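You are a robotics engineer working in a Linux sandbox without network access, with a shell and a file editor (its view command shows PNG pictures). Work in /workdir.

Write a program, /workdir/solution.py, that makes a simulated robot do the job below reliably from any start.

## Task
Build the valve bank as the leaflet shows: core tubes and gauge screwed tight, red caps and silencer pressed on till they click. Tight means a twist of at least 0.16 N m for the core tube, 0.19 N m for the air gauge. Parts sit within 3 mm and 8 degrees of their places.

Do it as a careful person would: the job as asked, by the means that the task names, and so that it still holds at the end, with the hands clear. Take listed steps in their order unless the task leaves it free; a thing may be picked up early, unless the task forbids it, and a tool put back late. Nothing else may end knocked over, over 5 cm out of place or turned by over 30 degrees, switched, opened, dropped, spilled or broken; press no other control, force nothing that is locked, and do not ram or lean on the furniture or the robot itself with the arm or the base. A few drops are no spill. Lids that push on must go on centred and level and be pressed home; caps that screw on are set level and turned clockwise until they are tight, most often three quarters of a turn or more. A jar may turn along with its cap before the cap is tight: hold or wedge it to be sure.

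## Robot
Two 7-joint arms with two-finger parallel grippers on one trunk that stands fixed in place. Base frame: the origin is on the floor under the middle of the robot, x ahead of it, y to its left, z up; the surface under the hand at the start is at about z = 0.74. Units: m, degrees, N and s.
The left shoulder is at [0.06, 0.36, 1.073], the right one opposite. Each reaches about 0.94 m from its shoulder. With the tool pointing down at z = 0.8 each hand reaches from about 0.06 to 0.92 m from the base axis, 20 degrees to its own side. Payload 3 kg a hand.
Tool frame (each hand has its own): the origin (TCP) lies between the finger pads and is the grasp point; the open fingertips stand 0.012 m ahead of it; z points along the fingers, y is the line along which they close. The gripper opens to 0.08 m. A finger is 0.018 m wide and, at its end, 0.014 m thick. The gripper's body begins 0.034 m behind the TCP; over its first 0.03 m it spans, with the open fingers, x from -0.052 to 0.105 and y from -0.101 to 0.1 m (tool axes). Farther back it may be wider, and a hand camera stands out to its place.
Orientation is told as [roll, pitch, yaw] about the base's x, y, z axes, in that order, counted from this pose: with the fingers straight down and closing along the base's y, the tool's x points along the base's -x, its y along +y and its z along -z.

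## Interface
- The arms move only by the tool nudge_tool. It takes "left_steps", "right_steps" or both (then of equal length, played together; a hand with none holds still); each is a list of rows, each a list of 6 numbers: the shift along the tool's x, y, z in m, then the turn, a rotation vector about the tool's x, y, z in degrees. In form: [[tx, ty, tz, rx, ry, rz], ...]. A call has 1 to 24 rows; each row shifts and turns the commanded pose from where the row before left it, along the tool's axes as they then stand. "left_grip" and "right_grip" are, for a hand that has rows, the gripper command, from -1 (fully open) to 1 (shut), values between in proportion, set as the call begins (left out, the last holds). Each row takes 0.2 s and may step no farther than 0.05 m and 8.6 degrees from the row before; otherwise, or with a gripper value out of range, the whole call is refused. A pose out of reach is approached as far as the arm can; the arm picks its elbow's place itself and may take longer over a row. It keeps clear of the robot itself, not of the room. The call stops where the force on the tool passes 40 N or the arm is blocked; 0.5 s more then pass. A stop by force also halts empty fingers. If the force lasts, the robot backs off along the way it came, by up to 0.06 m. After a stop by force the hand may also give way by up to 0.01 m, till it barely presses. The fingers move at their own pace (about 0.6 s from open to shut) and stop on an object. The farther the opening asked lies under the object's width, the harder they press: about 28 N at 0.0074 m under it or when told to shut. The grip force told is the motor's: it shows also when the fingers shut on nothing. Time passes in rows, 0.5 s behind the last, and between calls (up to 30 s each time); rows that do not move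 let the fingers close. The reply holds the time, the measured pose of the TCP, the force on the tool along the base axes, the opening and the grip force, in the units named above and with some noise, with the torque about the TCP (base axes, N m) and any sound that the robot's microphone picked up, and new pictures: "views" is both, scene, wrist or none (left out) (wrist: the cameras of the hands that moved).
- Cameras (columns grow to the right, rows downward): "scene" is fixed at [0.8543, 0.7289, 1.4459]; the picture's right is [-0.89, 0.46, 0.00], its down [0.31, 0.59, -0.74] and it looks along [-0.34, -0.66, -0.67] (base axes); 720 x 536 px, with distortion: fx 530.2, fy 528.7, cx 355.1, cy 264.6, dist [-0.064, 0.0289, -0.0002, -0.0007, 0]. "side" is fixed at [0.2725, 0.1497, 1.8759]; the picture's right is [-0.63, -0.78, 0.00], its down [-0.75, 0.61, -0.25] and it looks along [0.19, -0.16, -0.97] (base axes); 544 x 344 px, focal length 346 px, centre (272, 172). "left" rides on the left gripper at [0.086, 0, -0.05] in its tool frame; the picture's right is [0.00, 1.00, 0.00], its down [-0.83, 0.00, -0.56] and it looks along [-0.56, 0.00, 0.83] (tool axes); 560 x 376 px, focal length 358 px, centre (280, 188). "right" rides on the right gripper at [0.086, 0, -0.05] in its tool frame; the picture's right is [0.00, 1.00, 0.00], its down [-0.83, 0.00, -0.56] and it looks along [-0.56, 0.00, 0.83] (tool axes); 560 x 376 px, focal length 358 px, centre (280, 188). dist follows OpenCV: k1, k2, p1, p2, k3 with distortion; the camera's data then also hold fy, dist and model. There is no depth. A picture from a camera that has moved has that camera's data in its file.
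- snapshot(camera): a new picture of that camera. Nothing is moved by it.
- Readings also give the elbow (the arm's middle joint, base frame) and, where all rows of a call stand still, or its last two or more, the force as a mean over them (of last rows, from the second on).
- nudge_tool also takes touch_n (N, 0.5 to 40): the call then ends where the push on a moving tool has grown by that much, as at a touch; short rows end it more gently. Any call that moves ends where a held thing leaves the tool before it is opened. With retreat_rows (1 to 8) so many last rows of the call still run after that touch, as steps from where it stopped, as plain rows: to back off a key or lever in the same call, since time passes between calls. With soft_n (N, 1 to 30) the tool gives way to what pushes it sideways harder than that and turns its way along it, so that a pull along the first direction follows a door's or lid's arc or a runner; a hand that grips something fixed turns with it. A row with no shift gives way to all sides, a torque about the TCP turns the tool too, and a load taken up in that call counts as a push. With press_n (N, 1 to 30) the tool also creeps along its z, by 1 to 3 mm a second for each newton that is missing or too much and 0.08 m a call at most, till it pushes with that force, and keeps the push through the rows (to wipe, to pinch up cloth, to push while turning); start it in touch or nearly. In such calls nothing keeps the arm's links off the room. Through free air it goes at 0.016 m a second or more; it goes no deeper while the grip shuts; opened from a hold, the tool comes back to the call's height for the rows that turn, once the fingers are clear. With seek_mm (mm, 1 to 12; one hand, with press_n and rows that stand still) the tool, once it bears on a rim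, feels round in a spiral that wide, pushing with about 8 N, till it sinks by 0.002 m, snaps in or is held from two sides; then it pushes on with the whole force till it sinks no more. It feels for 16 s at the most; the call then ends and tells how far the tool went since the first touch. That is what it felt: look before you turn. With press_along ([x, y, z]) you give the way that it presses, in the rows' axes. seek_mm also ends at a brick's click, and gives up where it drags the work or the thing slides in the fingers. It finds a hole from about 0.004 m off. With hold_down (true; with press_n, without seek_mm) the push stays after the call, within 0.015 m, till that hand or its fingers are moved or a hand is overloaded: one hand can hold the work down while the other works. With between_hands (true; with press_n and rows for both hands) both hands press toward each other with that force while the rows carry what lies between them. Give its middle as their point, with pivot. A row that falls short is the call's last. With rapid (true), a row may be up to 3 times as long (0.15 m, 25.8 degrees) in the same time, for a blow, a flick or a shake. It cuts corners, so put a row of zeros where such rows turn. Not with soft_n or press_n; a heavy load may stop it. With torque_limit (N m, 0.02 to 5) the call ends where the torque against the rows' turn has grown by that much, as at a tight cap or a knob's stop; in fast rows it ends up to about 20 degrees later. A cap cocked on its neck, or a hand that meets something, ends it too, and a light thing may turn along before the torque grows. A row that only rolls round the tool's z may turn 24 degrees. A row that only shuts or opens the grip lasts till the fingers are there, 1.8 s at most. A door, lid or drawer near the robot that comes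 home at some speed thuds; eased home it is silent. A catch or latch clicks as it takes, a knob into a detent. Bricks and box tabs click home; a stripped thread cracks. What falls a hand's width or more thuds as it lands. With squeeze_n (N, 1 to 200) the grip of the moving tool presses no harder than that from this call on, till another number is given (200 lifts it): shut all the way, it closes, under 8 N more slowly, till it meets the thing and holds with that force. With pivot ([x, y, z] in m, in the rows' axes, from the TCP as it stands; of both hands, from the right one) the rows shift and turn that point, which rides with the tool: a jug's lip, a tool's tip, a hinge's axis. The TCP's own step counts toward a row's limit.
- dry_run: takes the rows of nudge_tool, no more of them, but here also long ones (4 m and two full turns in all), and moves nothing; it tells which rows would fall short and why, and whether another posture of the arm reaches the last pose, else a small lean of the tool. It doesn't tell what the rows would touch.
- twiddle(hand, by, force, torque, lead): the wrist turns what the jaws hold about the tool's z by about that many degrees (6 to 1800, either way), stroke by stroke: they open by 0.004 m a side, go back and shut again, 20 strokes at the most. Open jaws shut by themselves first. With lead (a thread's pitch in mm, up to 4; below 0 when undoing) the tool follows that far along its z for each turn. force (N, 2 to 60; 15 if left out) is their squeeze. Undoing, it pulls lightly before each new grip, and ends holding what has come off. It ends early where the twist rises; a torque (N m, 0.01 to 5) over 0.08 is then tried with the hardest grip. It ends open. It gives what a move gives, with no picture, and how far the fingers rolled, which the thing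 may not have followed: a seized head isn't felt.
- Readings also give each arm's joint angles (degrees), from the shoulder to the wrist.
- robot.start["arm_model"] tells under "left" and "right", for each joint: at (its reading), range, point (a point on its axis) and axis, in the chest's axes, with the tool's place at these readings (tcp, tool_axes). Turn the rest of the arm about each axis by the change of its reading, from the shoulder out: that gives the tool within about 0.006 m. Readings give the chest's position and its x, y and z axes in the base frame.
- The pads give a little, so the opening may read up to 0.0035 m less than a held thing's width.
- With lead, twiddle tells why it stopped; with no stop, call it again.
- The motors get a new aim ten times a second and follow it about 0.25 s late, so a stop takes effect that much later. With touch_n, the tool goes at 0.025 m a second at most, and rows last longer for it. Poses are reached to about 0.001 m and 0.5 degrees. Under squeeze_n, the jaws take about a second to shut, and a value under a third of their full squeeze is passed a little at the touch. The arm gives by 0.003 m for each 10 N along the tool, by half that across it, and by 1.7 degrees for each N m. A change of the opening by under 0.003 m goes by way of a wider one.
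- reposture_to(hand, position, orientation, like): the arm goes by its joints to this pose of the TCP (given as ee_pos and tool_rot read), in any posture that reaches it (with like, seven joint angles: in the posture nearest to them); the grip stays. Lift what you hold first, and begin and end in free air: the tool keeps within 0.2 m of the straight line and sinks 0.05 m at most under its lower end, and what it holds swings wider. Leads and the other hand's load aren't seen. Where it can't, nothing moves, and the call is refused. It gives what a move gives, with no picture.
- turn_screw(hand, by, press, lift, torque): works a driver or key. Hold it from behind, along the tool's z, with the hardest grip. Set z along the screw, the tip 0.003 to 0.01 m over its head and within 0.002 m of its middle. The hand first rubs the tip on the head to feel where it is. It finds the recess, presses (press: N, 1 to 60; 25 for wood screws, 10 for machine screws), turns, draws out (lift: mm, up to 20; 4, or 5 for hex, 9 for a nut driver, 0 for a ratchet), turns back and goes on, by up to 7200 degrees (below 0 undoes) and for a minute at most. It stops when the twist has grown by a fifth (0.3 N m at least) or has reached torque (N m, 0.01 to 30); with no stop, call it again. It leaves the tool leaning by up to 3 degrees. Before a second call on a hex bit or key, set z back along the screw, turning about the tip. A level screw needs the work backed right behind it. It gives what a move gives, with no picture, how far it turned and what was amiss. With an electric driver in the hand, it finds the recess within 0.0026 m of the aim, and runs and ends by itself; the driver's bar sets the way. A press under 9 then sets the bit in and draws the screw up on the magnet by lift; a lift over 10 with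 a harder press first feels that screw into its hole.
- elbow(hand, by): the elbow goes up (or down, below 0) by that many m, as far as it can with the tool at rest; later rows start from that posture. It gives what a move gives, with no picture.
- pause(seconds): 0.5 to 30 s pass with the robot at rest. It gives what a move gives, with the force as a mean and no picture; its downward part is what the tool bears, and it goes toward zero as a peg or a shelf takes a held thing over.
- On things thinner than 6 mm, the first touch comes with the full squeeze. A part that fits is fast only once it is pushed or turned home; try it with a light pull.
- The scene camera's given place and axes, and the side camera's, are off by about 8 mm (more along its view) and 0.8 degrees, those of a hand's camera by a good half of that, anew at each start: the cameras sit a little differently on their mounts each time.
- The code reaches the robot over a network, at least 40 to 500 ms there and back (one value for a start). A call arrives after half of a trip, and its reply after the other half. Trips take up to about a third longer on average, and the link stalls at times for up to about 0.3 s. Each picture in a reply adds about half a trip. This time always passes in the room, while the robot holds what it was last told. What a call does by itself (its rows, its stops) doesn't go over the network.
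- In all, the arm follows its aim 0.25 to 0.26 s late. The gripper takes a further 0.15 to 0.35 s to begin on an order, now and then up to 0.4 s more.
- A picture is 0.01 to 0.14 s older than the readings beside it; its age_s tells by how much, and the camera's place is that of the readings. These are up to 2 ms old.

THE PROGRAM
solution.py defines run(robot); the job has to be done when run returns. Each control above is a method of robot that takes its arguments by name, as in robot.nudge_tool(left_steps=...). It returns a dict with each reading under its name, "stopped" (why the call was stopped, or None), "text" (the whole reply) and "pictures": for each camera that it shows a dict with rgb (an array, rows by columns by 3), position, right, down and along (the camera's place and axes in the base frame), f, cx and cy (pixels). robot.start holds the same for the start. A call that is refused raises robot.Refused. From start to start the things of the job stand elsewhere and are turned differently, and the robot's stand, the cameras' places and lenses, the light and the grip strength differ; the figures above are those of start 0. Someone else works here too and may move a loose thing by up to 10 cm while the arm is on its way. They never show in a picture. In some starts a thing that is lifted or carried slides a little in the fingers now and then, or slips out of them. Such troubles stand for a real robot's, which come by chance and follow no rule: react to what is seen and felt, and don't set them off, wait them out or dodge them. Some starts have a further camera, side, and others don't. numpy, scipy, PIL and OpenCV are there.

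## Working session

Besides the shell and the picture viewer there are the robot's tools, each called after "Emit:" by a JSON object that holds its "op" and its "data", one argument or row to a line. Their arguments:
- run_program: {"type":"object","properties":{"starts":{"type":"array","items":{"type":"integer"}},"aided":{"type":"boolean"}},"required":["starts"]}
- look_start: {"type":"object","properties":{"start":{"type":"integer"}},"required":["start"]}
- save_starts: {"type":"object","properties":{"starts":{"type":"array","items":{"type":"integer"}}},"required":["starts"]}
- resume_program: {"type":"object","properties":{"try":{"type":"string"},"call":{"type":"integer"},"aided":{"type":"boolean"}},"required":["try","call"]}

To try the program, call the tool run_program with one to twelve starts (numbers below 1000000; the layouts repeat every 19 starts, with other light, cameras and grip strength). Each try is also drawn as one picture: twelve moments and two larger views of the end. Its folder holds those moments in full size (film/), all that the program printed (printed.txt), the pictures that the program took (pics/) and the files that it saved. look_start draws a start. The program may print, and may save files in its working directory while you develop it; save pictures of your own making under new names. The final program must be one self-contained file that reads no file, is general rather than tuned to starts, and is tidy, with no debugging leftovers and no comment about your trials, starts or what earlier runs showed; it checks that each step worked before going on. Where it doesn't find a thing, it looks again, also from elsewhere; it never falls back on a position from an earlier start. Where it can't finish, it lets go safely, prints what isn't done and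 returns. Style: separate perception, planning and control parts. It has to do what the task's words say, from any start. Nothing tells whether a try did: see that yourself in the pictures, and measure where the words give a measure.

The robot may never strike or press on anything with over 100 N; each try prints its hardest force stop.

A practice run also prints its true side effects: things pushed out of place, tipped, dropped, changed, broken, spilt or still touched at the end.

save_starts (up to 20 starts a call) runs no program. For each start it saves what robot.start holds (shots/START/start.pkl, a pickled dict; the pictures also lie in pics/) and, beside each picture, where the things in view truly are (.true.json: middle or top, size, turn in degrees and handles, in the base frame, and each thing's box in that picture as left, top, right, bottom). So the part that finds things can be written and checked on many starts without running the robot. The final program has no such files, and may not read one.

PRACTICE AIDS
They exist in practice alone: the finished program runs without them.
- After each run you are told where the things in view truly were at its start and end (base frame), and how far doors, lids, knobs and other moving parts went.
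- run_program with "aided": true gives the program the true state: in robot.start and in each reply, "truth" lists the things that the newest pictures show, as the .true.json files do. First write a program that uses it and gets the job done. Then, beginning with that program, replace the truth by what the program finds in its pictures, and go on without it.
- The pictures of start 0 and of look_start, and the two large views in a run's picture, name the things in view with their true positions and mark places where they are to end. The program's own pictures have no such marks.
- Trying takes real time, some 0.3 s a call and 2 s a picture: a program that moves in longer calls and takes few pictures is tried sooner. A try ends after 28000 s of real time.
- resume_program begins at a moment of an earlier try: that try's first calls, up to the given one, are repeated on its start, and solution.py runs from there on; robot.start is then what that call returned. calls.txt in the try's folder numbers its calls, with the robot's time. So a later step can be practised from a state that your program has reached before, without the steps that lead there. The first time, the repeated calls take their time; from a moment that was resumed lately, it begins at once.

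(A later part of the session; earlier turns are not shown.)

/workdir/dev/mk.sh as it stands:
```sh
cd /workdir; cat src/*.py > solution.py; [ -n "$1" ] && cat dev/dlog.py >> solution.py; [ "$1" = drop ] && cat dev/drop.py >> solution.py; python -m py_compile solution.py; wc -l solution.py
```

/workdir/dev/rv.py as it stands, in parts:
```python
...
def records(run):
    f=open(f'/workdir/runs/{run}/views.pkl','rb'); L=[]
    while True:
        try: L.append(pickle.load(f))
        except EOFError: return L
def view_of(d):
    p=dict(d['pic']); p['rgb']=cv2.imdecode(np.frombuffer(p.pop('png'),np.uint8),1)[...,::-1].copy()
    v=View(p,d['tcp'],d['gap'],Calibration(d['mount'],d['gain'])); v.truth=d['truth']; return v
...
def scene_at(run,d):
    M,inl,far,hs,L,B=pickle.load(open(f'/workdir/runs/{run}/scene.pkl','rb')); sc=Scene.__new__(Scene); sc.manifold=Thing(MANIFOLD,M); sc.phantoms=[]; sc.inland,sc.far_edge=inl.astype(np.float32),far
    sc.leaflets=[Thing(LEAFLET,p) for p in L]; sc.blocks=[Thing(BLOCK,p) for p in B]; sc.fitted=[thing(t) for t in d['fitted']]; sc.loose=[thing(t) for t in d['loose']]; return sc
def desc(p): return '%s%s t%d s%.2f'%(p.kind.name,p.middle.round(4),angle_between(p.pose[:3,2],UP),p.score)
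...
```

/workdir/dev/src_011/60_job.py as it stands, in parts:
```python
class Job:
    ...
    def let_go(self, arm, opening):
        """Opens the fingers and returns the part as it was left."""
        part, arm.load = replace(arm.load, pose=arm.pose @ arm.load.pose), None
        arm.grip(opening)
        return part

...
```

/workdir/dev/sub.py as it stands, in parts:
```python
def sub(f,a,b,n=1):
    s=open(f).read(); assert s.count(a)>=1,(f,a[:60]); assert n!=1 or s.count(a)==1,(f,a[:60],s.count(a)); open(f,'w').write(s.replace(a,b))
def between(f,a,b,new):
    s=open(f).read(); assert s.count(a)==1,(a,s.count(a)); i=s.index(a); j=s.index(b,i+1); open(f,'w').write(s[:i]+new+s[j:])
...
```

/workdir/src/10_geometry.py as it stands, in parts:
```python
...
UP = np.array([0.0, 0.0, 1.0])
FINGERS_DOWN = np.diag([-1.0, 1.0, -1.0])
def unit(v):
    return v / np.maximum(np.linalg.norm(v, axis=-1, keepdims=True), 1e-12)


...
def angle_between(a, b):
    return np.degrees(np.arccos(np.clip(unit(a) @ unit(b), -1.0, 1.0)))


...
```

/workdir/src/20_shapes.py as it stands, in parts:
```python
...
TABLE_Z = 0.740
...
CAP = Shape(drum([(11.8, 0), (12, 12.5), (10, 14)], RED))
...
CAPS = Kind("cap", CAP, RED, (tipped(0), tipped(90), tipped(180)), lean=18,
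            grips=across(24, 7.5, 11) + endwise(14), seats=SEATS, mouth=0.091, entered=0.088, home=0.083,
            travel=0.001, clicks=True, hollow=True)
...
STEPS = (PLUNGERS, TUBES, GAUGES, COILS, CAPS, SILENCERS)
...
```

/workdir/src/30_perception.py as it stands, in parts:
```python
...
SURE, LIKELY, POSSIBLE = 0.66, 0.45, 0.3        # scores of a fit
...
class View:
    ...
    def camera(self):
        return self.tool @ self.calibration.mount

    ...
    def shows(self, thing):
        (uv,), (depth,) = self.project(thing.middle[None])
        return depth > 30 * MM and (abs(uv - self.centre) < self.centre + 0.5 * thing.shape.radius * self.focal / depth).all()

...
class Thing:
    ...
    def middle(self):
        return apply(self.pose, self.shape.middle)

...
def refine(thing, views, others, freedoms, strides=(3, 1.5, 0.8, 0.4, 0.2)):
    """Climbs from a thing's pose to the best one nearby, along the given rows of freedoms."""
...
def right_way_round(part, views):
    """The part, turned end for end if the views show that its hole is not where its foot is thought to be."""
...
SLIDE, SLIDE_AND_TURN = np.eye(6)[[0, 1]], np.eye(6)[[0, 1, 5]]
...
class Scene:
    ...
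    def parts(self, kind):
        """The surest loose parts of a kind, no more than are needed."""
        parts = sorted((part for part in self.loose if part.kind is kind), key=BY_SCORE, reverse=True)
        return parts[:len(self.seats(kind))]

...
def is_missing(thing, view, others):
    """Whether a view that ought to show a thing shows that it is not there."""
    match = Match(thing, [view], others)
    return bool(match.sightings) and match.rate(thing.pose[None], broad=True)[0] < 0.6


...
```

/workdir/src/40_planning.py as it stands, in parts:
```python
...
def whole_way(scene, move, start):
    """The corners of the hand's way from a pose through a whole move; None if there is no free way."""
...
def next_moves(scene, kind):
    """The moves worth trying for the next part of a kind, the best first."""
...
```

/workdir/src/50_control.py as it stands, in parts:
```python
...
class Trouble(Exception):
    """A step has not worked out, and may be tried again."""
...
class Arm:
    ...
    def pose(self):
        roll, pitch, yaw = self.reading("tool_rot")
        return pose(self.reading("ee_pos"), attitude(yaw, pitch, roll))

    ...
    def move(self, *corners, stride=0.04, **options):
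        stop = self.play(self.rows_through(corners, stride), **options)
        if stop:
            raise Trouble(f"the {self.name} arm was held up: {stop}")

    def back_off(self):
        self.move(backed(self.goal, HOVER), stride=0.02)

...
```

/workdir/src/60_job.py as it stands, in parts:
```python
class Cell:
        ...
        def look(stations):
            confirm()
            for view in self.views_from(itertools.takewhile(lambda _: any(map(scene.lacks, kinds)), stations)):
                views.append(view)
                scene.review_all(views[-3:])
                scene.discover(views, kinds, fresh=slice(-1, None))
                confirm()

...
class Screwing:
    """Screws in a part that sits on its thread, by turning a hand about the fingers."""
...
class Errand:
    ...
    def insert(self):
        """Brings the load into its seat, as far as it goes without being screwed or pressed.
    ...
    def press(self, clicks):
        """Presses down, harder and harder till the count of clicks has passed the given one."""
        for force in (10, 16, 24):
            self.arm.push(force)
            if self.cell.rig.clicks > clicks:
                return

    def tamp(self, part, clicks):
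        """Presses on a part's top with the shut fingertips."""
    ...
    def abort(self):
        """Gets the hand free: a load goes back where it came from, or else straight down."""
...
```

```bash
cd /workdir; echo ------; cat dev/dlog.py; echo ------; cat dev/drop.py; echo -----; cat dev/q1.py; echo ----; cat dev/d1.py; echo ----; cat dev/lib.py; ls tries 2>/dev/null || ls
```

```text
------


# ---------------- development logging ----------------
import pickle, time, traceback, functools
LOG = open('log.txt', 'w'); CALLS = open('replies.txt', 'w'); DATA = open('views.pkl', 'wb'); JOB = []; NV = [0]; NC = [0]
def log(*a):
    t = JOB[0].rig.reply['time_s'] if JOB else 0
    print('%4.0f #%d' % (t, NC[0]), *a, file=LOG, flush=True)
def f3(v, n=4): return '(' + ' '.join(f'{x:.{n}f}' for x in v) + ')'
def ypr(T):
    y, p, r = Rotation.from_matrix(T[:3, :3] @ FINGERS_DOWN).as_euler('ZYX', degrees=True)
    return '%.3f %.3f %.3f y%d p%d' % (*T[:3, 3], round(y), round(p))
def desc(p): return '%s%s t%d s%.2f' % (p.kind.name, f3(p.middle), angle_between(p.pose[:3, 2], UP), p.score)
TN = {'plunger': 'valve plunger', 'core tube': 'core tube', 'coil': 'valve coil', 'cap': 'coil cap', 'air gauge': 'air gauge', 'silencer': 'exhaust silencer'}
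def true_of(kind, xyz):
    L = [t for t in JOB[0].rig.reply.get('truth') or [] if t['name'] == TN[kind.name] and np.linalg.norm(np.subtract(t['centre'], xyz)) < 0.15]
    if not L: return ''
    t = min(L, key=lambda t: np.linalg.norm(np.subtract(t['centre'], xyz)))
    return 'TRUE d=%s tilt %s yaw %s' % (f3((np.array(t['centre']) - xyz) * 1000, 1), t['tilt'], t['yaw'])
_ask = Rig.ask
def ask(self, tool, **kw):
    r = _ask(self, tool, **kw); NC[0] += 1
    h = kw.get('hand') or ('left' if 'left_steps' in kw else 'right')
    opts = {k: v for k, v in kw.items() if not k.endswith('steps')}
    extra = ' | '.join(x[:260] for x in r['text'].split('\n') if not x.startswith(('left_', 'right_', 'chest', 'time_s')) and 'allow a turn' not in x)
    if tool == 'dry_run':
        print(NC[0], 'dry', h, {k: v for k, v in r.items() if k not in ('text', 'truth', 'pictures') and not k.startswith(('left_', 'right_', 'chest'))}, extra, file=CALLS, flush=True)
        if 'short' in r['text']: log('  veto', extra[:200])
    else:
        print(NC[0], f"t={r['time_s']:.1f} {h} n={len(kw.get(h+'_steps', []))} {opts} p={r[h+'_ee_pos']} r={r[h+'_tool_rot']} F={r[h+'_ft_force']} T={r[h+'_ft_torque']} gap={r[h+'_finger_gap']} gf={r[h+'_grip_force']} el={r[h+'_elbow'][2]} q={r[h+'_joint angles']}".replace(', ', ' '), extra, file=CALLS, flush=True)
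        if 'heard' in r['text'] and 'snap' not in r['text']: log('  HEARD', [x for x in r['text'].split('\n') if 'heard' in x])
        if r['stopped'] and not any(w in r['stopped'] for w in ('as was asked', 'amount asked', 'it sank')): log('  STOP', r['stopped'][:200])
        if 'leant' in r['text']: log('  LEANT', extra[:100])
        if r[h + '_elbow'][2] < 0.95: log('  LOW ELBOW', r[h + '_elbow'])
    return r
Rig.ask = ask
_look = Arm.look
def look(self):
    v = _look(self); r = self.rig.reply; p = dict(r['pictures'][self.name]); p['png'] = cv2.imencode('.png', p.pop('rgb')[..., ::-1])[1].tobytes()
    sc = JOB[0].scene; dump = lambda L: [(t.kind.name, t.pose, t.score) for t in L]
    pickle.dump(dict(n=NV[0], hand=self.name, pic=p, tcp=r[self.name + '_ee_pos'], gap=self.gap, truth=r.get('truth'), mount=self.calibration.mount, gain=self.calibration.gain,
                     load=self.load and dump([self.load])[0], loose=sc and dump(sc.loose), fitted=sc and dump(sc.fitted), manifold=sc and sc.manifold.pose), DATA); DATA.flush()
    v.n = NV[0]; NV[0] += 1
    return v
Arm.look = look
def after(owner, name, say):
    f = getattr(owner, name) if owner else globals()[name]
    @functools.wraps(f)
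    def g(*a, **k):
        t = time.process_time(); c = NC[0]
        try: r = f(*a, **k)
        except Trouble as e:
            if not getattr(e, 'told', 0): log('  TROUBLE in', name, e); e.told = 1
            raise
        m = say(r, *a, **k)
        if m: log(m, ('cpu %.0f' % (time.process_time() - t)) if time.process_time() - t > 6 else '')
        return r
    setattr(owner, name, g) if owner else globals().__setitem__(name, g)
def foot(arm): return 'foot %.1f' % (((arm.pose @ arm.load.pose)[2, 3] - TABLE_Z) * 1000) if arm.load else 'z %.4f' % arm.pose[2, 3]
after(None, 'calibrate', lambda r, *a: 'manifold %s %.2f err %.2f' % (f3(r[0][:2, 3]), heading(r[0][:, 0]), r[1]))
after(Cell, 'survey', lambda r, s: 'survey: ' + ' '.join('%s %d' % (k.name, sum(p.kind is k for p in s.scene.loose)) for k in STEPS) + ' blocks %d leaflets %d odd: ' % (len(s.scene.blocks), len(s.scene.leaflets)) + '; '.join(desc(p) for p in s.scene.loose if rest_of(p)))
after(None, 'choose', lambda m, *a: 'MOVE %s %s [%s] o%.3f -> [%s] %s c%.1f' % (desc(m.part), m.hand.name, ypr(m.pick), m.opening, ypr(m.place), 'seat' if m.seated else 'TABLE', m.cost) if m else 'NO MOVE')
_aim = Errand.aim
def aim(s):
    m = s.move
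    try: _aim(s)
    finally: log('  aim v%d corr %s %s %s' % (NV[0] - 1, f3((s.move.pick - m.pick)[:2, 3] * 1000, 1), desc(s.part) if s.move is m else 's%.2f' % s.part.score, true_of(s.kind, s.part.middle)))
Errand.aim = aim
_pih = pose_in_hand
def pose_in_hand(load, view):
    r = _pih(load, view); d, w = difference(load.pose, r); th = Thing(load.shape, view.tool @ r)
    log('  hand v%d' % view.n, 'SLID %s %s' % (f3(d * 1000, 1), f3(w, 0)) if np.abs(d).max() > 1e-6 else '', 's%.2f' % own_score(th, [view], []), 'gap', view.gap, true_of(load.kind, th.middle))
    return r
_miss = is_missing
def is_missing(thing, view, others):
    r = _miss(thing, view, others); m = Match(thing, [view], others)
    log('  check v%d' % view.n, thing.kind.name, 'MISSING' if r else '', m.sightings and 'share %.2f broad %.2f col %.2f edge %.2f' % (m.sightings[0].share, m.rate(thing.pose[None], True)[0], *[x[0] for x in m.fits(thing.pose[None], True)]), true_of(thing.kind, thing.middle))
    return r
for _n in ('aim', 'take', 'carry', 'fit', 'lower'): after(Errand, _n, lambda *a: None)
after(Errand, 'abort', lambda r, s: '  ABORTED gap %.4f' % s.arm.gap)
after(Errand, 'insert', lambda r, s: '  in ' + foot(s.arm) + ' ' + true_of(s.kind, apply(s.move.result, s.kind.shape.middle)))
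after(Arm, 'push', lambda r, arm, force, *a, **k: '  push %d%s %s %s' % (force, ' seek' if k else '', foot(arm), 'snap' if 'snap' in arm.rig.reply['text'] else ''))
after(Arm, 'unwind', lambda r, arm: '  UNWIND ' + arm.name)
after(Errand, 'tamp', lambda r, s, p, c: '  TAMP %s %d' % (desc(p), s.cell.rig.clicks - c))
after(Cell, 'reconsider', lambda r, s, k: '  RECONSIDERED ' + k.name)
after(Screwing, 'run_down', lambda r, s: '  run_down %d' % s.turned)
after(Screwing, 'tighten', lambda r, s: '  tighten %s z %.4f ' % (r, s.arm.pose[2, 3]))
after(Errand, 'set_down', lambda r, s, res, o: '  set ' + desc(s.scene.loose[-1]) + ' ' + true_of(s.scene.loose[-1].kind, s.scene.loose[-1].middle))
_comb = Scene.comb
def comb(s, kinds, views, **k):
    n, t, L = len(s.loose), time.process_time(), [x.name for x in kinds if s.lacks(x)]; _comb(s, kinds, views, **k)
    if L: log('  comb', L, list(k), 'cpu %.0f' % (time.process_time() - t), [desc(p) for p in s.loose[n:]])
Scene.comb = comb
after(Cell, 'inspect', lambda r, s, spot, kinds: '  inspect %s v%s lacks %s: %s' % (f3(spot[:2], 3), [v.n for v in r], [k.name for k in STEPS if s.scene.lacks(k)], '; '.join(desc(p) for p in s.scene.loose if p.pose[2, 2] < 0.99)))
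after(Scene, 'disbelieve', lambda r, s, p: '  GONE ' + desc(p))
_disc = Scene.discover
def discover(self, views, *a, **k):
    n = len(self.loose); _disc(self, views, *a, **k)
    if n or self.fitted:
        for p in self.loose[n:]: log('  NEW', desc(p), true_of(p.kind, p.middle))
Scene.discover = discover
_init = Cell.__init__
def init(self, robot): _init(self, robot); JOB.append(self)
Cell.__init__ = init
_Sinit = Scene.__init__
def sinit(self, *a):
    _Sinit(self, *a); pickle.dump((self.manifold.pose, self.inland.astype(np.float16), self.far_edge, None, [t.pose for t in self.leaflets], [t.pose for t in self.blocks]), open('scene.pkl', 'wb'))
Scene.__init__ = sinit
_run = run
def run(robot):
    try: _run(robot)
    except Exception: log(traceback.format_exc()); print('CRASH')
    import resource; log('END cpu %.0f' % time.process_time(), 'MB', resource.getrusage(0).ru_maxrss // 1024, 'clicks', JOB[0].rig.clicks)
------


# ---------------- development: drop every part once ----------------
import random
DROPPED, RNG, LOST = set(), random.Random(), []
def truths(kind):
    robot, found = JOB[0].rig.robot, []
    for cam in ('scene', 'side'):
        try: found += [t for t in robot.snapshot(camera=cam).get('truth') or [] if t['name'] == TN[kind.name]]
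        except Exception as e: pass
    sc = JOB[0].scene; out = {}
    for t in found:
        if all(np.linalg.norm(p.middle - t['centre']) > 0.008 for p in sc.loose + sc.fitted if p.kind is kind): out[tuple(t['centre'])] = t
    return ['m%s tilt %s yaw %s' % (f3(apply(inverse(sc.manifold.pose), t['centre']) * 1000, 0), t['tilt'], t['yaw']) for t in out.values()]
_carry = Errand.carry
def carry(s, result):
    key = (s.kind, len(s.scene.seats(s.kind)))
    if key not in DROPPED and s.kind is CURRENT[0] and RNG.random() < 0.9:
        DROPPED.add(key); arm = s.arm
        corners = s.cell.route(arm, shifted(result, 0.02 * UP) @ inverse(arm.load.pose), SHUT)
        if corners:
            arm.raise_elbow(); rows = arm.rows_through(corners, 0.025); k = min(RNG.randint(3, 11), max(len(rows) - 4, 1))
            arm.play(rows[:k]); arm.load = None; arm.play(rows[k:k + 4], opening=arm.gap + 0.005); arm.grip(SHUT); s.cell.rig.act('pause', seconds=2)
            log('DROP', s.kind.name, 'row', k, 'of', len(rows), 'hand m' + f3(apply(inverse(s.scene.manifold.pose), arm.pose[:3, 3]) * 1000, 0), truths(s.kind))
            raise Trouble('dropped on purpose')
    return _carry(s, result)
Errand.carry = carry
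CURRENT = [None]; _fit_all = fit_all; _scout = scouting; _recon = Cell.reconsider; TRIES = [0]
def scouting(scene, spot): return itertools.islice(_scout(scene, spot), 10)
def recon(s, kind):
    TRIES[0] += 1
    if TRIES[0] > 1: raise Defeat('harness')
    _recon(s, kind)
Cell.reconsider = recon
def fit_all(cell, kind):
    sc = cell.scene; CURRENT[0] = kind
    def pretend(seat):
        sc.fitted.append(Thing(kind.shape, seat, kind))
    for k, seat in LOST:
        for own in sc.seats(kind):
            if (k, kind) in ((TUBES, COILS), (TUBES, CAPS), (COILS, CAPS)) and flat_distance(own[:, 3], seat[:, 3]) < 0.01: pretend(own)
    for _ in range(3):
        TRIES[0] = 0; n = len(sc.seats(kind))
        try: return _fit_all(cell, kind)
        except Defeat as e:
            log('LOST', kind.name, e, [desc(p) for p in sc.parts(kind)], truths(kind))
            if 'harness' in str(e): break
    for seat in sc.seats(kind): LOST.append((kind, seat)); pretend(seat)
-----
# q1.py RUN n kind [count]: the moves on offer in the scene at view n
import sys,time
A=sys.argv[:]; __name__='x'; exec(open('/workdir/dev/rv.py').read())
def ypr(T):
    y,p,r=Rotation.from_matrix(T[:3,:3]@FINGERS_DOWN).as_euler('ZYX',degrees=True); return '%.3f %.3f %.3f y%d p%d r%d'%(*T[:3,3],round(y),round(p),round(r))
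R=records(A[1]); sc=scene_at(A[1],R[int(A[2])]); k=[k for k in STEPS if k.name.endswith(A[3])][0]; t=time.process_time()
print([desc(p) for p in sc.parts(k)])
for m in itertools.islice(next_moves(sc,k),int(A[4]) if len(A)>4 else 6):
    print(m.part.kind.name,m.part.middle[:2].round(3),m.hand.name,ypr(m.pick),'o',m.opening,'->',ypr(m.place),m.seated,'c%.1f'%m.cost,'way',bool(whole_way(sc,m,m.hand.parked)),'cpu %.0f'%(time.process_time()-t))
----
# d1.py RUN kind n... : discover a lacking kind from the given views
import sys,time
A=sys.argv[:]; __name__='x'; exec(open('/workdir/dev/rv.py').read())
R=records(A[1]); ns=[int(n) for n in A[3:]]; V=[view_of(R[n]) for n in ns]; sc=scene_at(A[1],R[ns[0]]); k=[k for k in STEPS if k.name.endswith(A[2])][0]
n=len(sc.loose); t=time.process_time(); sc.discover(V,[k]); print('cpu %.0f'%(time.process_time()-t),[desc(p) for p in sc.loose[n:]])
TN={'plunger':'valve plunger','core tube':'core tube','coil':'valve coil','cap':'coil cap','air gauge':'air gauge','silencer':'exhaust silencer'}
for v in V:
    for t in v.truth or []:
        if t['name']==TN[k.name] and t['tilt']>3: print('  true',t['centre'],t['tilt'],t['yaw'])
ims=[crop(v,p) for p in sc.loose[n:] for v in V]
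if ims: sheet(ims,len(V))
----
import sys,glob; sys.path.insert(0,'/workdir/dev')
from data import *
for _f in sorted(glob.glob('/workdir/src/[1-4]*.py')): exec(compile(open(_f).read(),_f,'exec'))
def views_of(D):
    cal={'left':Calibration(),'right':Calibration()}; V=[]
    for d in D['data']:
        h=d['hand']; v=View(d['pic'],d['read'][h+'_ee_pos'],d['read'][h+'_finger_gap'],cal[h]); v.tag=d['tag']; v.hand=h; v.truth=d['truth']; V.append(v)
    return V,cal
def prepared(f):
    D=loadrun(f); V,cal=views_of(D)
    M=find_manifold([v for v in V if v.tag=='survey'])
    M,err=calibrate([v for v in V if v.tag!='close'],M)
    return D,V,cal,M,err
def bgr(v): return np.ascontiguousarray(np.clip(v.rgb,0,255).astype(np.uint8)[...,::-1])
import os,pickle
def cached(f):
    D=loadrun(f); V,cal=views_of(D); c=f.replace('data.pkl','cal.pkl')
    if os.path.exists(c):
        M,m=pickle.load(open(c,'rb'))
        for h in cal: cal[h].mount=m[h]
    else:
        M,err=calibrate([v for v in V if v.tag!='close'],find_manifold([v for v in V if v.tag=='survey']))
        pickle.dump((M,{h:cal[h].mount for h in cal}),open(c,'wb'))
    return D,V,cal,M
SH={'valve plunger':'PLUNGER','core tube':'TUBE','valve coil':'COIL','coil cap':'CAP','air gauge':'GAUGE','exhaust silencer':'SILENCER'}
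def true_thing(t):
    c=np.array(t['centre']); R=np.eye(3); 
    if t['name']=='valve coil':
        R=turn(z=t['yaw']+90); c=c-R[:,0]*0.0225
    return Thing(globals()[SH[t['name']]],pose([c[0],c[1],t['foot_top_z'][0]],R))
def draw(im,v,th,col=(0,255,255),s=1,o=(0,0),others=()):
    S=Sighting(th,v,others)
    if len(S.lines):
        for u in (v.project(S.lines,th.pose)[0]+0.5-o)*s-0.5: cv2.circle(im,tuple(np.round(u*16).astype(int).tolist()),10,col,-1,cv2.LINE_AA,4)
def crop(v,th,size=110,s=3,col=(255,0,255)):
    c=v.project(th.middle[None])[0][0]; o=np.clip(np.round(c-size/2).astype(int),0,[560-size,376-size])
    im=cv2.resize(bgr(v)[o[1]:o[1]+size,o[0]:o[0]+size],None,fx=s,fy=s,interpolation=cv2.INTER_CUBIC); draw(im,v,th,col,s,o); return im
XY=np.eye(6)[[0,1]]; XYA=np.eye(6)[[0,1,5]]
__pycache__
dev
pics
runs
shots
solution.py
src
start0
view
```

```bash
cd /workdir && cat dev/rv.py; cat dev/t4.py; ls runs | tail -12; grep -h -E "LOST" runs/016_*/log.txt | cut -c1-260
```

```text
exec(open('/workdir/dev/lib.py').read())
KN={k.name:k for k in STEPS}
def records(run):
    f=open(f'/workdir/runs/{run}/views.pkl','rb'); L=[]
    while True:
        try: L.append(pickle.load(f))
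        except EOFError: return L
def view_of(d):
    p=dict(d['pic']); p['rgb']=cv2.imdecode(np.frombuffer(p.pop('png'),np.uint8),1)[...,::-1].copy()
    v=View(p,d['tcp'],d['gap'],Calibration(d['mount'],d['gain'])); v.truth=d['truth']; return v
def thing(t): return Thing(KN[t[0]].shape,t[1],KN[t[0]],t[2])
def scene_at(run,d):
    M,inl,far,hs,L,B=pickle.load(open(f'/workdir/runs/{run}/scene.pkl','rb')); sc=Scene.__new__(Scene); sc.manifold=Thing(MANIFOLD,M); sc.phantoms=[]; sc.inland,sc.far_edge=inl.astype(np.float32),far
    sc.leaflets=[Thing(LEAFLET,p) for p in L]; sc.blocks=[Thing(BLOCK,p) for p in B]; sc.fitted=[thing(t) for t in d['fitted']]; sc.loose=[thing(t) for t in d['loose']]; return sc
def desc(p): return '%s%s t%d s%.2f'%(p.kind.name,p.middle.round(4),angle_between(p.pose[:3,2],UP),p.score)
def sheet(ims,cols,f='/workdir/view/a.png'):
    h=max(i.shape[0] for i in ims); w=max(i.shape[1] for i in ims); S=np.zeros((h*-(-len(ims)//cols),w*cols,3),np.uint8)
    for k,i in enumerate(ims): S[k//cols*h:k//cols*h+i.shape[0],k%cols*w:k%cols*w+i.shape[1]]=i
    cv2.imwrite(f,S)
if __name__=='__main__':
    R=records(sys.argv[1]); ims=[bgr(view_of(R[int(n)])) for n in sys.argv[2:]]; sheet(ims,min(2,len(ims)))
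exec(open('/workdir/dev/lib.py').read())
import time
NAME={'valve plunger':'plunger','core tube':'core tube','valve coil':'coil','coil cap':'cap','air gauge':'air gauge','exhaust silencer':'silencer'}
fails=[]
def DEBUG(colour,spot,part):
    if not part or part.score<=LIKELY: fails.append((colour,spot[:2].round(2).tolist(),part and round(float(part.score),2)))
def tilt(p): return round(angle_between(p.pose[:3,2],UP))
if __name__=='__main__':
  for k in map(int,sys.argv[1:]):
    f=RUNS[k]; D,V,cal,M=cached(f); W=[v for v in V if v.tag!='close']; t=time.time(); fails.clear()
    sc=Scene(M,[v for v in W if v.tag=='survey']); t1=time.time()-t; sc.discover(W)
    sc.comb(STEPS,W,upright=True)
    print(f[-20:-9],round(t1,1),round(time.time()-t,1),'far',round(sc.far_edge,3),[(apply(inverse(M),b.pose[:3,3])[:2].round(3).tolist(),round(wrap(heading(b.pose[:,0]))),round(float(b.score),2)) for b in sc.leaflets+sc.blocks])
    truth=list(V[0].truth); out={}
    for p in sc.loose:
        m=[t for t in truth if NAME[t['name']]==p.kind.name and flat_distance(t['centre'],p.middle)<0.01]
        if m: truth.remove(m[0]); out.setdefault(p.kind.name,[]).append('%.2f/%.1f'%(p.score,flat_distance(m[0]['centre'],p.middle)*1000)+('t%d'%tilt(p) if tilt(p) else ''))
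        else: out.setdefault(p.kind.name,[]).append('?%.2f@%s t%d'%(p.score,p.middle.round(3),tilt(p)))
    print('  ',out['plunger'],[x for k in out if k!='plunger' for x in out[k] if '?0' in x or 't' in x[3:] and x[0]!='?']); print('   missed',[(t['name'],t['centre']) for t in truth]); import resource; print('   MB',resource.getrusage(0).ru_maxrss//1024,len(sc.loose))
    pickle.dump([(p.kind.name,p.pose) for p in sc.loose],open(f.replace('data.pkl','found.pkl'),'wb'))
015_start128
015_start129
015_start130
015_start131
015_start132
015_start133
016_start134
016_start135
016_start136
016_start137
016_start138
016_start139
3364 #1640 LOST cap harness ['cap(0.5639 0.0408 0.7880) t90 s0.66'] []
1844 #731 LOST plunger no further plunger could be fitted ['plunger(0.3904 0.0198 0.7458) t90 s0.86', 'plunger(0.4937 0.3106 0.7458) t90 s0.84'] []
2009 #798 LOST plunger harness ['plunger(0.4937 0.3104 0.7458) t90 s0.72'] []
2611 #1103 LOST core tube harness ['core tube(0.6785 -0.0749 0.7519) t100 s0.85'] []
2033 #1094 LOST coil harness ['coil(0.6907 0.1593 0.7547) t90 s0.83'] []
 489 #284 LOST plunger harness ['plunger(0.4941 -0.3588 0.7458) t90 s0.68'] []
2736 #1290 LOST coil harness [] ['m(-45 -82 35) tilt 33 yaw -40.0']
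 772 #330 LOST plunger harness ['plunger(0.6170 -0.2119 0.7538) t90 s0.75'] []
4119 #1854 LOST cap no further cap could be fitted ['cap(0.4808 -0.0375 0.7470) t0 s0.89', 'cap(0.5108 -0.1771 0.7520) t90 s0.82', 'cap(0.3614 -0.0095 0.7464) t0 s0.80'] ['m(-188 82 7) tilt 0 yaw -36.0']
5295 #2230 LOST cap harness ['cap(0.5112 -0.1775 0.7520) t90 s0.82', 'cap(0.5731 -0.1368 0.7880) t90 s0.82'] []
```

```bash
cd /workdir && cat > dev/q2.py <<'E'
# q2.py: for each LOST line in run logs, show the moves on offer at the last view before it
import sys,time,re
A=sys.argv[:]; __name__='x'; exec(open('/workdir/dev/rv.py').read())
def ypr(T):
    y,p,r=Rotation.from_matrix(T[:3,:3]@FINGERS_DOWN).as_euler('ZYX',degrees=True); return '%.3f %.3f %.3f y%d p%d r%d'%(*T[:3,3],round(y),round(p),round(r))
for run in A[1:]:
    R=records(run); last=0
    for line in open(f'/workdir/runs/{run}/log.txt'):
        for m in re.findall(r' v\[?([\d, ]+)',line):
            n=[int(x) for x in re.findall(r'\d+',m)]
            if n: last=max(last,*n) if '[' in line else max(last,n[0])
        if 'LOST' in line:
            k=[k for k in STEPS if 'LOST '+k.name in line][0]; sc=scene_at(run,R[last]); t=time.process_time()
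            print(run,'v',last,[desc(p) for p in sc.parts(k)])
            c=0
            for m in itertools.islice(next_moves(sc,k),12):
                w=bool(whole_way(sc,m,m.hand.parked))
                if w or c==0: print('   ',m.part.kind.name,m.part.middle[:2].round(3),m.hand.name,ypr(m.pick),'o',m.opening,'->',ypr(m.place),'seat'*m.seated,'rough'*m.rough,'c%.1f'%m.cost,'way',w,'cpu %.0f'%(time.process_time()-t))
                c+=1
                if w: break
            else: print('    none; cpu %.0f'%(time.process_time()-t))
E
python dev/q2.py 016_start135 016_start136 016_start137 016_start138 016_start139 2>&1 | tail -40
```

```text
016_start135 v 221 ['cap[0.5637 0.041  0.788 ] t90 s0.71']
    none; cpu 49
016_start136 v 122 ['plunger[0.4937 0.3106 0.7458] t90 s0.84']
    plunger [0.494 0.311] left 0.494 0.310 0.753 y0 p0 r0 o 0.054 -> 0.390 0.020 0.753 y-90 p0 r0  rough c-3.0 way True cpu 9
016_start136 v 134 ['plunger[0.4937 0.3106 0.7458] t90 s0.84']
    plunger [0.494 0.311] left 0.494 0.310 0.753 y0 p0 r0 o 0.054 -> 0.390 0.020 0.753 y-90 p0 r0  rough c-3.0 way True cpu 9
016_start136 v 159 ['core tube[ 0.6787 -0.0749  0.7519] t100 s0.87']
    core tube [ 0.679 -0.075] right 0.684 -0.080 0.772 y45 p0 r0 o 0.054 -> 0.397 0.022 0.772 y105 p0 r0  rough c-0.7 way True cpu 11
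016_start137 v 136 ['coil[0.6909 0.1595 0.7547] t90 s0.79']
    coil [0.691 0.16 ] left 0.689 0.167 0.761 y-120 p0 r-12 o 0.041 -> 0.424 -0.095 0.761 y-90 p0 r-12  rough c-0.1 way True cpu 14
016_start138 v 53 ['plunger[ 0.4941 -0.3588  0.7458] t90 s0.71']
    plunger [ 0.494 -0.359] right 0.494 -0.359 0.753 y0 p0 r0 o 0.054 -> 0.410 0.000 0.753 y90 p0 r0  rough c-4.7 way True cpu 6
016_start138 v 168 []
    none; cpu 0
016_start139 v 63 ['plunger[ 0.617  -0.2119  0.7538] t90 s0.75']
    none; cpu 7
016_start139 v 249 ['cap[ 0.4808 -0.0375  0.747 ] t0 s0.89', 'cap[ 0.5108 -0.1771  0.752 ] t90 s0.82']
    cap [ 0.511 -0.177] right 0.504 -0.176 0.757 y165 p40 r0 o 0.038 -> 0.371 0.007 0.757 y75 p40 r0  rough c2.4 way True cpu 49
016_start139 v 306 ['cap[ 0.5731 -0.1368  0.788 ] t90 s0.82', 'cap[ 0.5114 -0.1773  0.752 ] t90 s0.74']
    cap [ 0.573 -0.137] right 0.573 -0.132 0.798 y90 p0 r0 o 0.029 -> 0.430 0.005 0.762 y90 p0 r0  rough c1.8 way True cpu 38
```

```bash
cd /workdir && python dev/t4.py 0 3 6 2>&1 | cut -c1-250
```

```text
009_start19 2.8 24.6 far 1.044 [([0.241, 0.053], -9, 0.8), ([-0.035, 0.32], 0, 1.03), ([-0.035, -0.32], 0, 1.06)]
   ['0.69/0.9', '0.88/0.4', '0.60/0.3', '0.52/0.8'] ['?0.99@[ 0.626 -0.169  0.767] t0', '?0.75@[0.663 0.29  0.762] t0']
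   missed []
   MB 302 18
009_start27 1.5 49.8 far 1.042 [([0.221, 0.005], 5, 0.74), ([-0.035, 0.32], -1, 1.06), ([-0.035, -0.32], 0, 1.08)]
   ['0.79/0.5', '0.86/0.4', '0.78/1.1', '0.60/0.4'] ['?0.95@[ 0.634 -0.426  0.759] t0', '?0.77@[0.724 0.216 0.762] t0']
   missed []
   MB 319 18
009_start34 1.5 14.5 far 1.042 [([0.232, 0.061], 8, 0.88), ([-0.035, 0.32], 0, 1.07), ([-0.034, -0.32], 0, 1.03)]
   ['0.71/0.7', '0.67/0.9', '0.72/0.3', '0.65/0.3'] ['?0.86@[ 0.636 -0.43   0.759] t0', '?0.78@[0.679 0.076 0.762] t0']
   missed []
   MB 321 18
```

```bash
cd /workdir && python dev/rv.py 016_start135 219 221 && cp view/a.png view/b.png && python dev/rv.py 016_start139 61 63 && python - <<'E'
import cv2,numpy as np
a=cv2.imread('/workdir/view/a.png');b=cv2.imread('/workdir/view/b.png');cv2.imwrite('/workdir/view/a.png',np.vstack([b,a]))
E
grep -h manifold runs/016_start135/log.txt runs/016_start139/log.txt | head
```

```text
 135 #96 manifold (0.5682 -0.0199) 0.03 err 0.12 
 150 #94 manifold (0.5679 -0.0698) 0.02 err 0.11 
```

View /workdir/view/a.png

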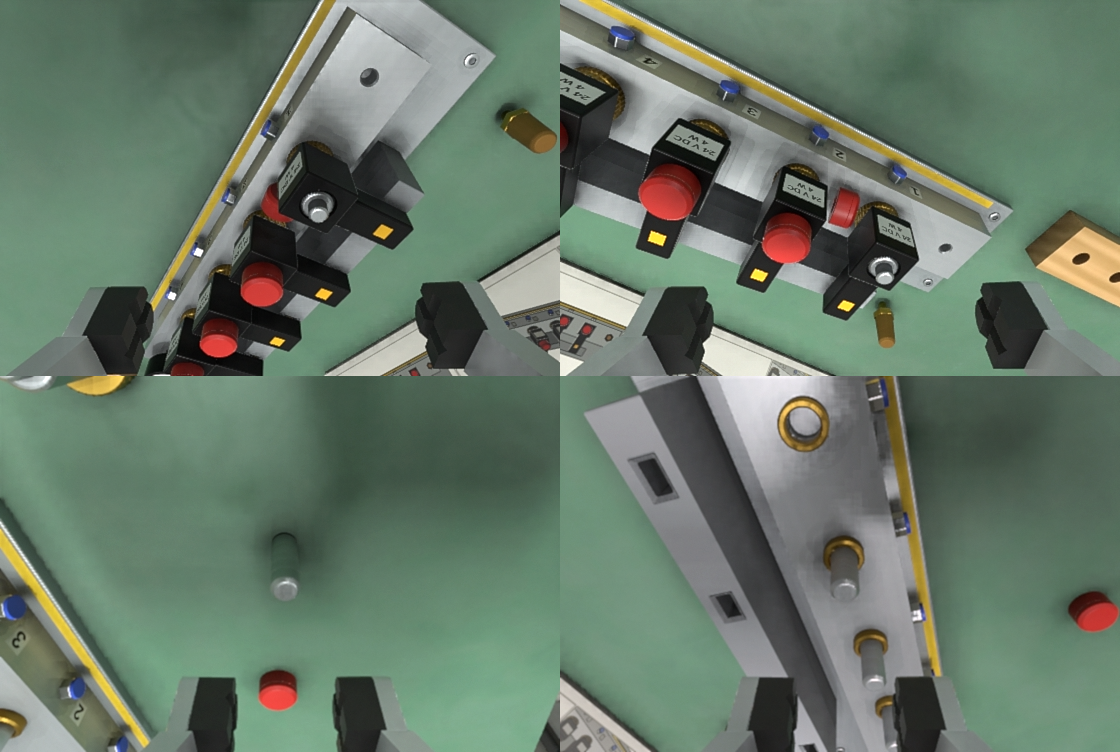

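```bash
cd /workdir && python - <<'E'
exec(open('/workdir/dev/sub.py').read())
between(J,'    def fit(self):','    def abort(self):','''    def make_sure_of_click(self, fitted, clicks):
        """Tamps the part, and then the earlier ones in case one of those has popped, till the count is right."""
        for part in (fitted, *reversed(self.scene.fitted)):
            if part.kind.clicks and self.cell.rig.clicks <= clicks:
                self.tamp(part, clicks)
        if self.cell.rig.clicks <= clicks:
            raise Trouble(f"the {self.kind.name} has not clicked")

    def fit(self):
        arm, kind = self.arm, self.kind
        fitted, clicks = Thing(kind.shape, self.move.result, kind, SURE), self.cell.rig.clicks
        release = self.insert()
        if kind.thread and angle_between(arm.goal[:3, 2], -UP) < 3:
            arm.load = None
            Screwing(self.cell, kind, fitted.pose, arm).run()
            return
        if kind.clicks:
            self.press(clicks)
        arm.let_go(release)
        arm.back_off()
        if is_missing(fitted, arm.look(), self.scene.things):
            raise Trouble(f"the {kind.name} is not seen on its seat")
        if kind.clicks:
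            self.make_sure_of_click(fitted, clicks)
        (self.scene.loose if kind.thread else self.scene.fitted).append(fitted)

''')
E
grep -n "def abort" src/60_job.py; cat dev/sub.py; python dev/d1.py 016_start138 coil 165 166 167; python dev/d1.py 016_start135 cap 205; sh dev/mk.sh drop
```

```text
359:    def abort(self):
def sub(f,a,b,n=1):
    s=open(f).read(); assert s.count(a)>=1,(f,a[:60]); assert n!=1 or s.count(a)==1,(f,a[:60],s.count(a)); open(f,'w').write(s.replace(a,b))
def between(f,a,b,new):
    s=open(f).read(); assert s.count(a)==1,(a,s.count(a)); i=s.index(a); j=s.index(b,i+1); open(f,'w').write(s[:i]+new+s[j:])
G,S,P,L,C,J=('/workdir/src/'+n+'.py' for n in ('10_geometry','20_shapes','30_perception','40_planning','50_control','60_job'))
cpu 1 []
  true [0.523, -0.102, 0.775] 33 -40.0
  true [0.523, -0.102, 0.775] 33 -40.0
  true [0.523, -0.102, 0.775] 33 -40.0
cpu 0 []
  true [0.773, 0.107, 0.747] 180 -105.0
2238 solution.py
```

```bash
cd /workdir && grep -n -E "coil" runs/016_start138/log.txt | tail -22 | cut -c1-220; echo; grep -n -E "v20[0-9]|v21[0-4]" runs/016_start135/log.txt | cut -c1-240
```

```text
171:1636 #970 DROP coil row 11 of 18 hand m(21 -73 135) ['m(69 -132 23) tilt 12 yaw -72.0']
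174:1655 #982   NEW coil(0.6360 -0.1515 0.7630) t13 s0.81 TRUE d=(1.0 -0.5 0.0) tilt 12 yaw -72.0
175:1655 #982   inspect (0.590 -0.092) v[113, 114, 115] lacks []: plunger(0.4941 -0.3586 0.7458) t90 s0.65; coil(0.6360 -0.1515 0.7630) t13 s0.81 cpu 24
176:1684 #986 MOVE coil(0.6917 0.0981 0.7562) t0 s0.75 left [0.708 0.083 0.771 y-43 p0] o0.046 -> [0.568 0.010 0.819 y180 p0] seat c-1.0 
180:1722 #1009   check v118 coil  share 0.97 broad 1.12 col 0.81 edge 0.72 TRUE d=(-0.3 -0.2 0.7) tilt 2 yaw -90.0
181:1732 #1013 MOVE coil(0.6360 -0.1515 0.7630) t13 s0.81 right [0.651 -0.147 0.770 y19 p35] o0.024 -> [0.410 0.014 0.767 y90 p22] TABLE c17.9 
183:1756 #1025 DROP coil row 11 of 27 hand m(-62 -32 139) ['m(-45 -82 35) tilt 33 yaw -40.0']
186:1775 #1038   inspect (0.520 -0.036) v[120, 121, 122] lacks ['coil']: plunger(0.4941 -0.3586 0.7458) t90 s0.65 cpu 70
187:1775 #1038   comb ['coil'] ['near'] cpu 0 []
188:1979 #1085   comb ['coil'] [] cpu 0 []
192:2269 #1179   comb ['coil'] [] cpu 1 []
193:2297 #1182   NEW coil(0.5192 -0.1027 0.7765) t24 s0.49 TRUE d=(3.8 0.7 -1.5) tilt 33 yaw -40.0
194:2338 #1192   inspect (0.519 -0.103) v[162, 163, 164] lacks []: plunger(0.4947 -0.3588 0.7458) t90 s0.71; coil(0.5211 -0.1036 0.7765) t24 s0.51 cpu 11
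195:2338 #1192   RECONSIDERED coil cpu 145
196:2338 #1193 MOVE coil(0.5211 -0.1036 0.7765) t24 s0.51 right [0.503 -0.126 0.785 y50 p-25] o0.039 -> [0.410 -0.022 0.776 y90 p-1] TABLE c-1.1 
197:2355 #1195   GONE coil(0.5211 -0.1036 0.7765) t24 s0.51 
198:2355 #1195   aim v165 corr (0.0 0.0) coil(0.5211 -0.1036 0.7765) t24 s0.51 TRUE d=(1.9 1.6 -1.5) tilt 33 yaw -40.0
199:2355 #1195   TROUBLE in aim the coil is not where it was thought to be
201:2378 #1208   inspect (0.471 -0.165) v[166, 167, 168] lacks ['coil']: plunger(0.4947 -0.3588 0.7458) t90 s0.71 cpu 51
202:2378 #1208   comb ['coil'] ['near'] cpu 0 []
203:2581 #1255   comb ['coil'] [] cpu 0 []
205:2736 #1290 LOST coil harness [] ['m(-45 -82 35) tilt 33 yaw -40.0']

319:2987 #1494   check v200 cap  share 1.00 broad 1.18 col 0.99 edge 0.69 TRUE d=(-0.2 -0.1 0.0) tilt 0 yaw 64.0
321:3000 #1500   aim v201 corr (-0.6 0.4) s0.92 TRUE d=(-0.7 -0.3 0.0) tilt 180 yaw -104.0
328:3044 #1525   aim v205 corr (0.4 0.0) s0.91 TRUE d=(-1.6 0.4 0.0) tilt 180 yaw -105.0
329:3059 #1533   hand v206  s0.47 gap 0.0233 TRUE d=(0.1 1.4 -0.3) tilt 180 yaw 175.0
335:3141 #1546   hand v207 SLID (-0.1 0.0 0.4) (2 12 0) s0.68 gap 0.0227 TRUE d=(-1.9 -0.2 0.8) tilt 169 yaw -113.0
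340:3178 #1565   aim v211 corr (1.1 0.4) s0.89 TRUE d=(-1.3 0.0 0.0) tilt 180 yaw -113.0
341:3197 #1574   hand v212  s0.47 gap 0.0229 TRUE d=(0.6 1.4 0.9) tilt 180 yaw 147.0
344:3214 #1583   aim v213 corr (-0.2 2.1) s0.96 TRUE d=(0.2 -0.7 -0.0) tilt 180 yaw 147.0
345:3229 #1592   hand v214  s-1.00 gap 0.023 TRUE d=(0.3 -0.3 0.7) tilt 179 yaw 147.0
```

```bash
cd /workdir && python dev/d1.py 016_start138 coil 120 121 122 | uniq; cp view/a.png view/b.png; python dev/d1.py 016_start138 coil 166 167 168 | uniq; cat > dev/d2.py <<'E'
# d2.py RUN kind n...: hollow test of every cap in these views
import sys,time
A=sys.argv[:]; __name__='x'; exec(open('/workdir/dev/rv.py').read())
R=records(A[1]); bad=0;tot=0
for d in R:
    if not d['loose'] or d['load']: continue
    v=None
    for t in d['truth'] or []:
        if t['name']!='coil cap' or 10<t['tilt']<170 or t['centre'][2]>0.76: continue
        v=v or view_of(d); p=Thing(CAP,pose([*t['centre'][:2],TABLE_Z]),CAPS,1)
        dist=np.linalg.norm(v.camera[:3,3]-p.middle)
        if dist>0.42 or not v.shows(p): continue
        p=refine(p,[v],[],SLIDE)
        if p.score<0.6: continue
        flipped=right_way_round(p,[v]).pose[2,2]<0; tot+=1
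        if flipped!=(t['tilt']>90): bad+=1; print(d['n'],t['tilt'],'wrong at %.2f'%dist, 'elev %.2f'%unit(v.camera[:3,3]-p.middle)[2])
        elif flipped: print(d['n'],'ok flipped %.2f'%dist)
print(tot,bad)
E
python dev/d2.py 016_start135 | tail -22;  python dev/d2.py 016_start139 | tail -30
```

```text
cpu 75 ['coil[ 0.5228 -0.1017  0.7744] t32 s0.75']
  true [0.523, -0.102, 0.775] 33 -40.0
cpu 65 ['coil[ 0.5228 -0.1018  0.7743] t33 s0.75']
  true [0.523, -0.102, 0.775] 33 -40.0
188 ok flipped 0.33
190 ok flipped 0.37
193 ok flipped 0.41
200 180 wrong at 0.33 elev 0.57
201 ok flipped 0.15
202 ok flipped 0.26
203 ok flipped 0.28
204 ok flipped 0.25
205 ok flipped 0.15
208 ok flipped 0.26
209 ok flipped 0.27
210 ok flipped 0.26
211 ok flipped 0.15
213 ok flipped 0.14
129 1
242 ok flipped 0.20
244 ok flipped 0.20
248 ok flipped 0.20
250 ok flipped 0.15
253 ok flipped 0.25
254 ok flipped 0.25
255 ok flipped 0.25
256 ok flipped 0.15
258 ok flipped 0.15
261 ok flipped 0.25
262 ok flipped 0.25
263 ok flipped 0.25
264 ok flipped 0.15
267 ok flipped 0.25
268 ok flipped 0.25
269 ok flipped 0.25
270 ok flipped 0.15
273 ok flipped 0.26
274 ok flipped 0.25
275 ok flipped 0.25
276 ok flipped 0.15
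279 ok flipped 0.25
280 ok flipped 0.25
281 ok flipped 0.25
282 ok flipped 0.15
285 ok flipped 0.26
286 ok flipped 0.25
287 ok flipped 0.25
288 ok flipped 0.15
210 0
```

```bash
cd /workdir && sed -i "s/'seat' if m.seated else 'TABLE', m.cost/'seat' if m.seated else 'ROUGH' if m.rough else 'TABLE', m.cost/" dev/dlog.py && sh dev/mk.sh drop && cp -r src /tmp/src_017
```

```text
2238 solution.py
```

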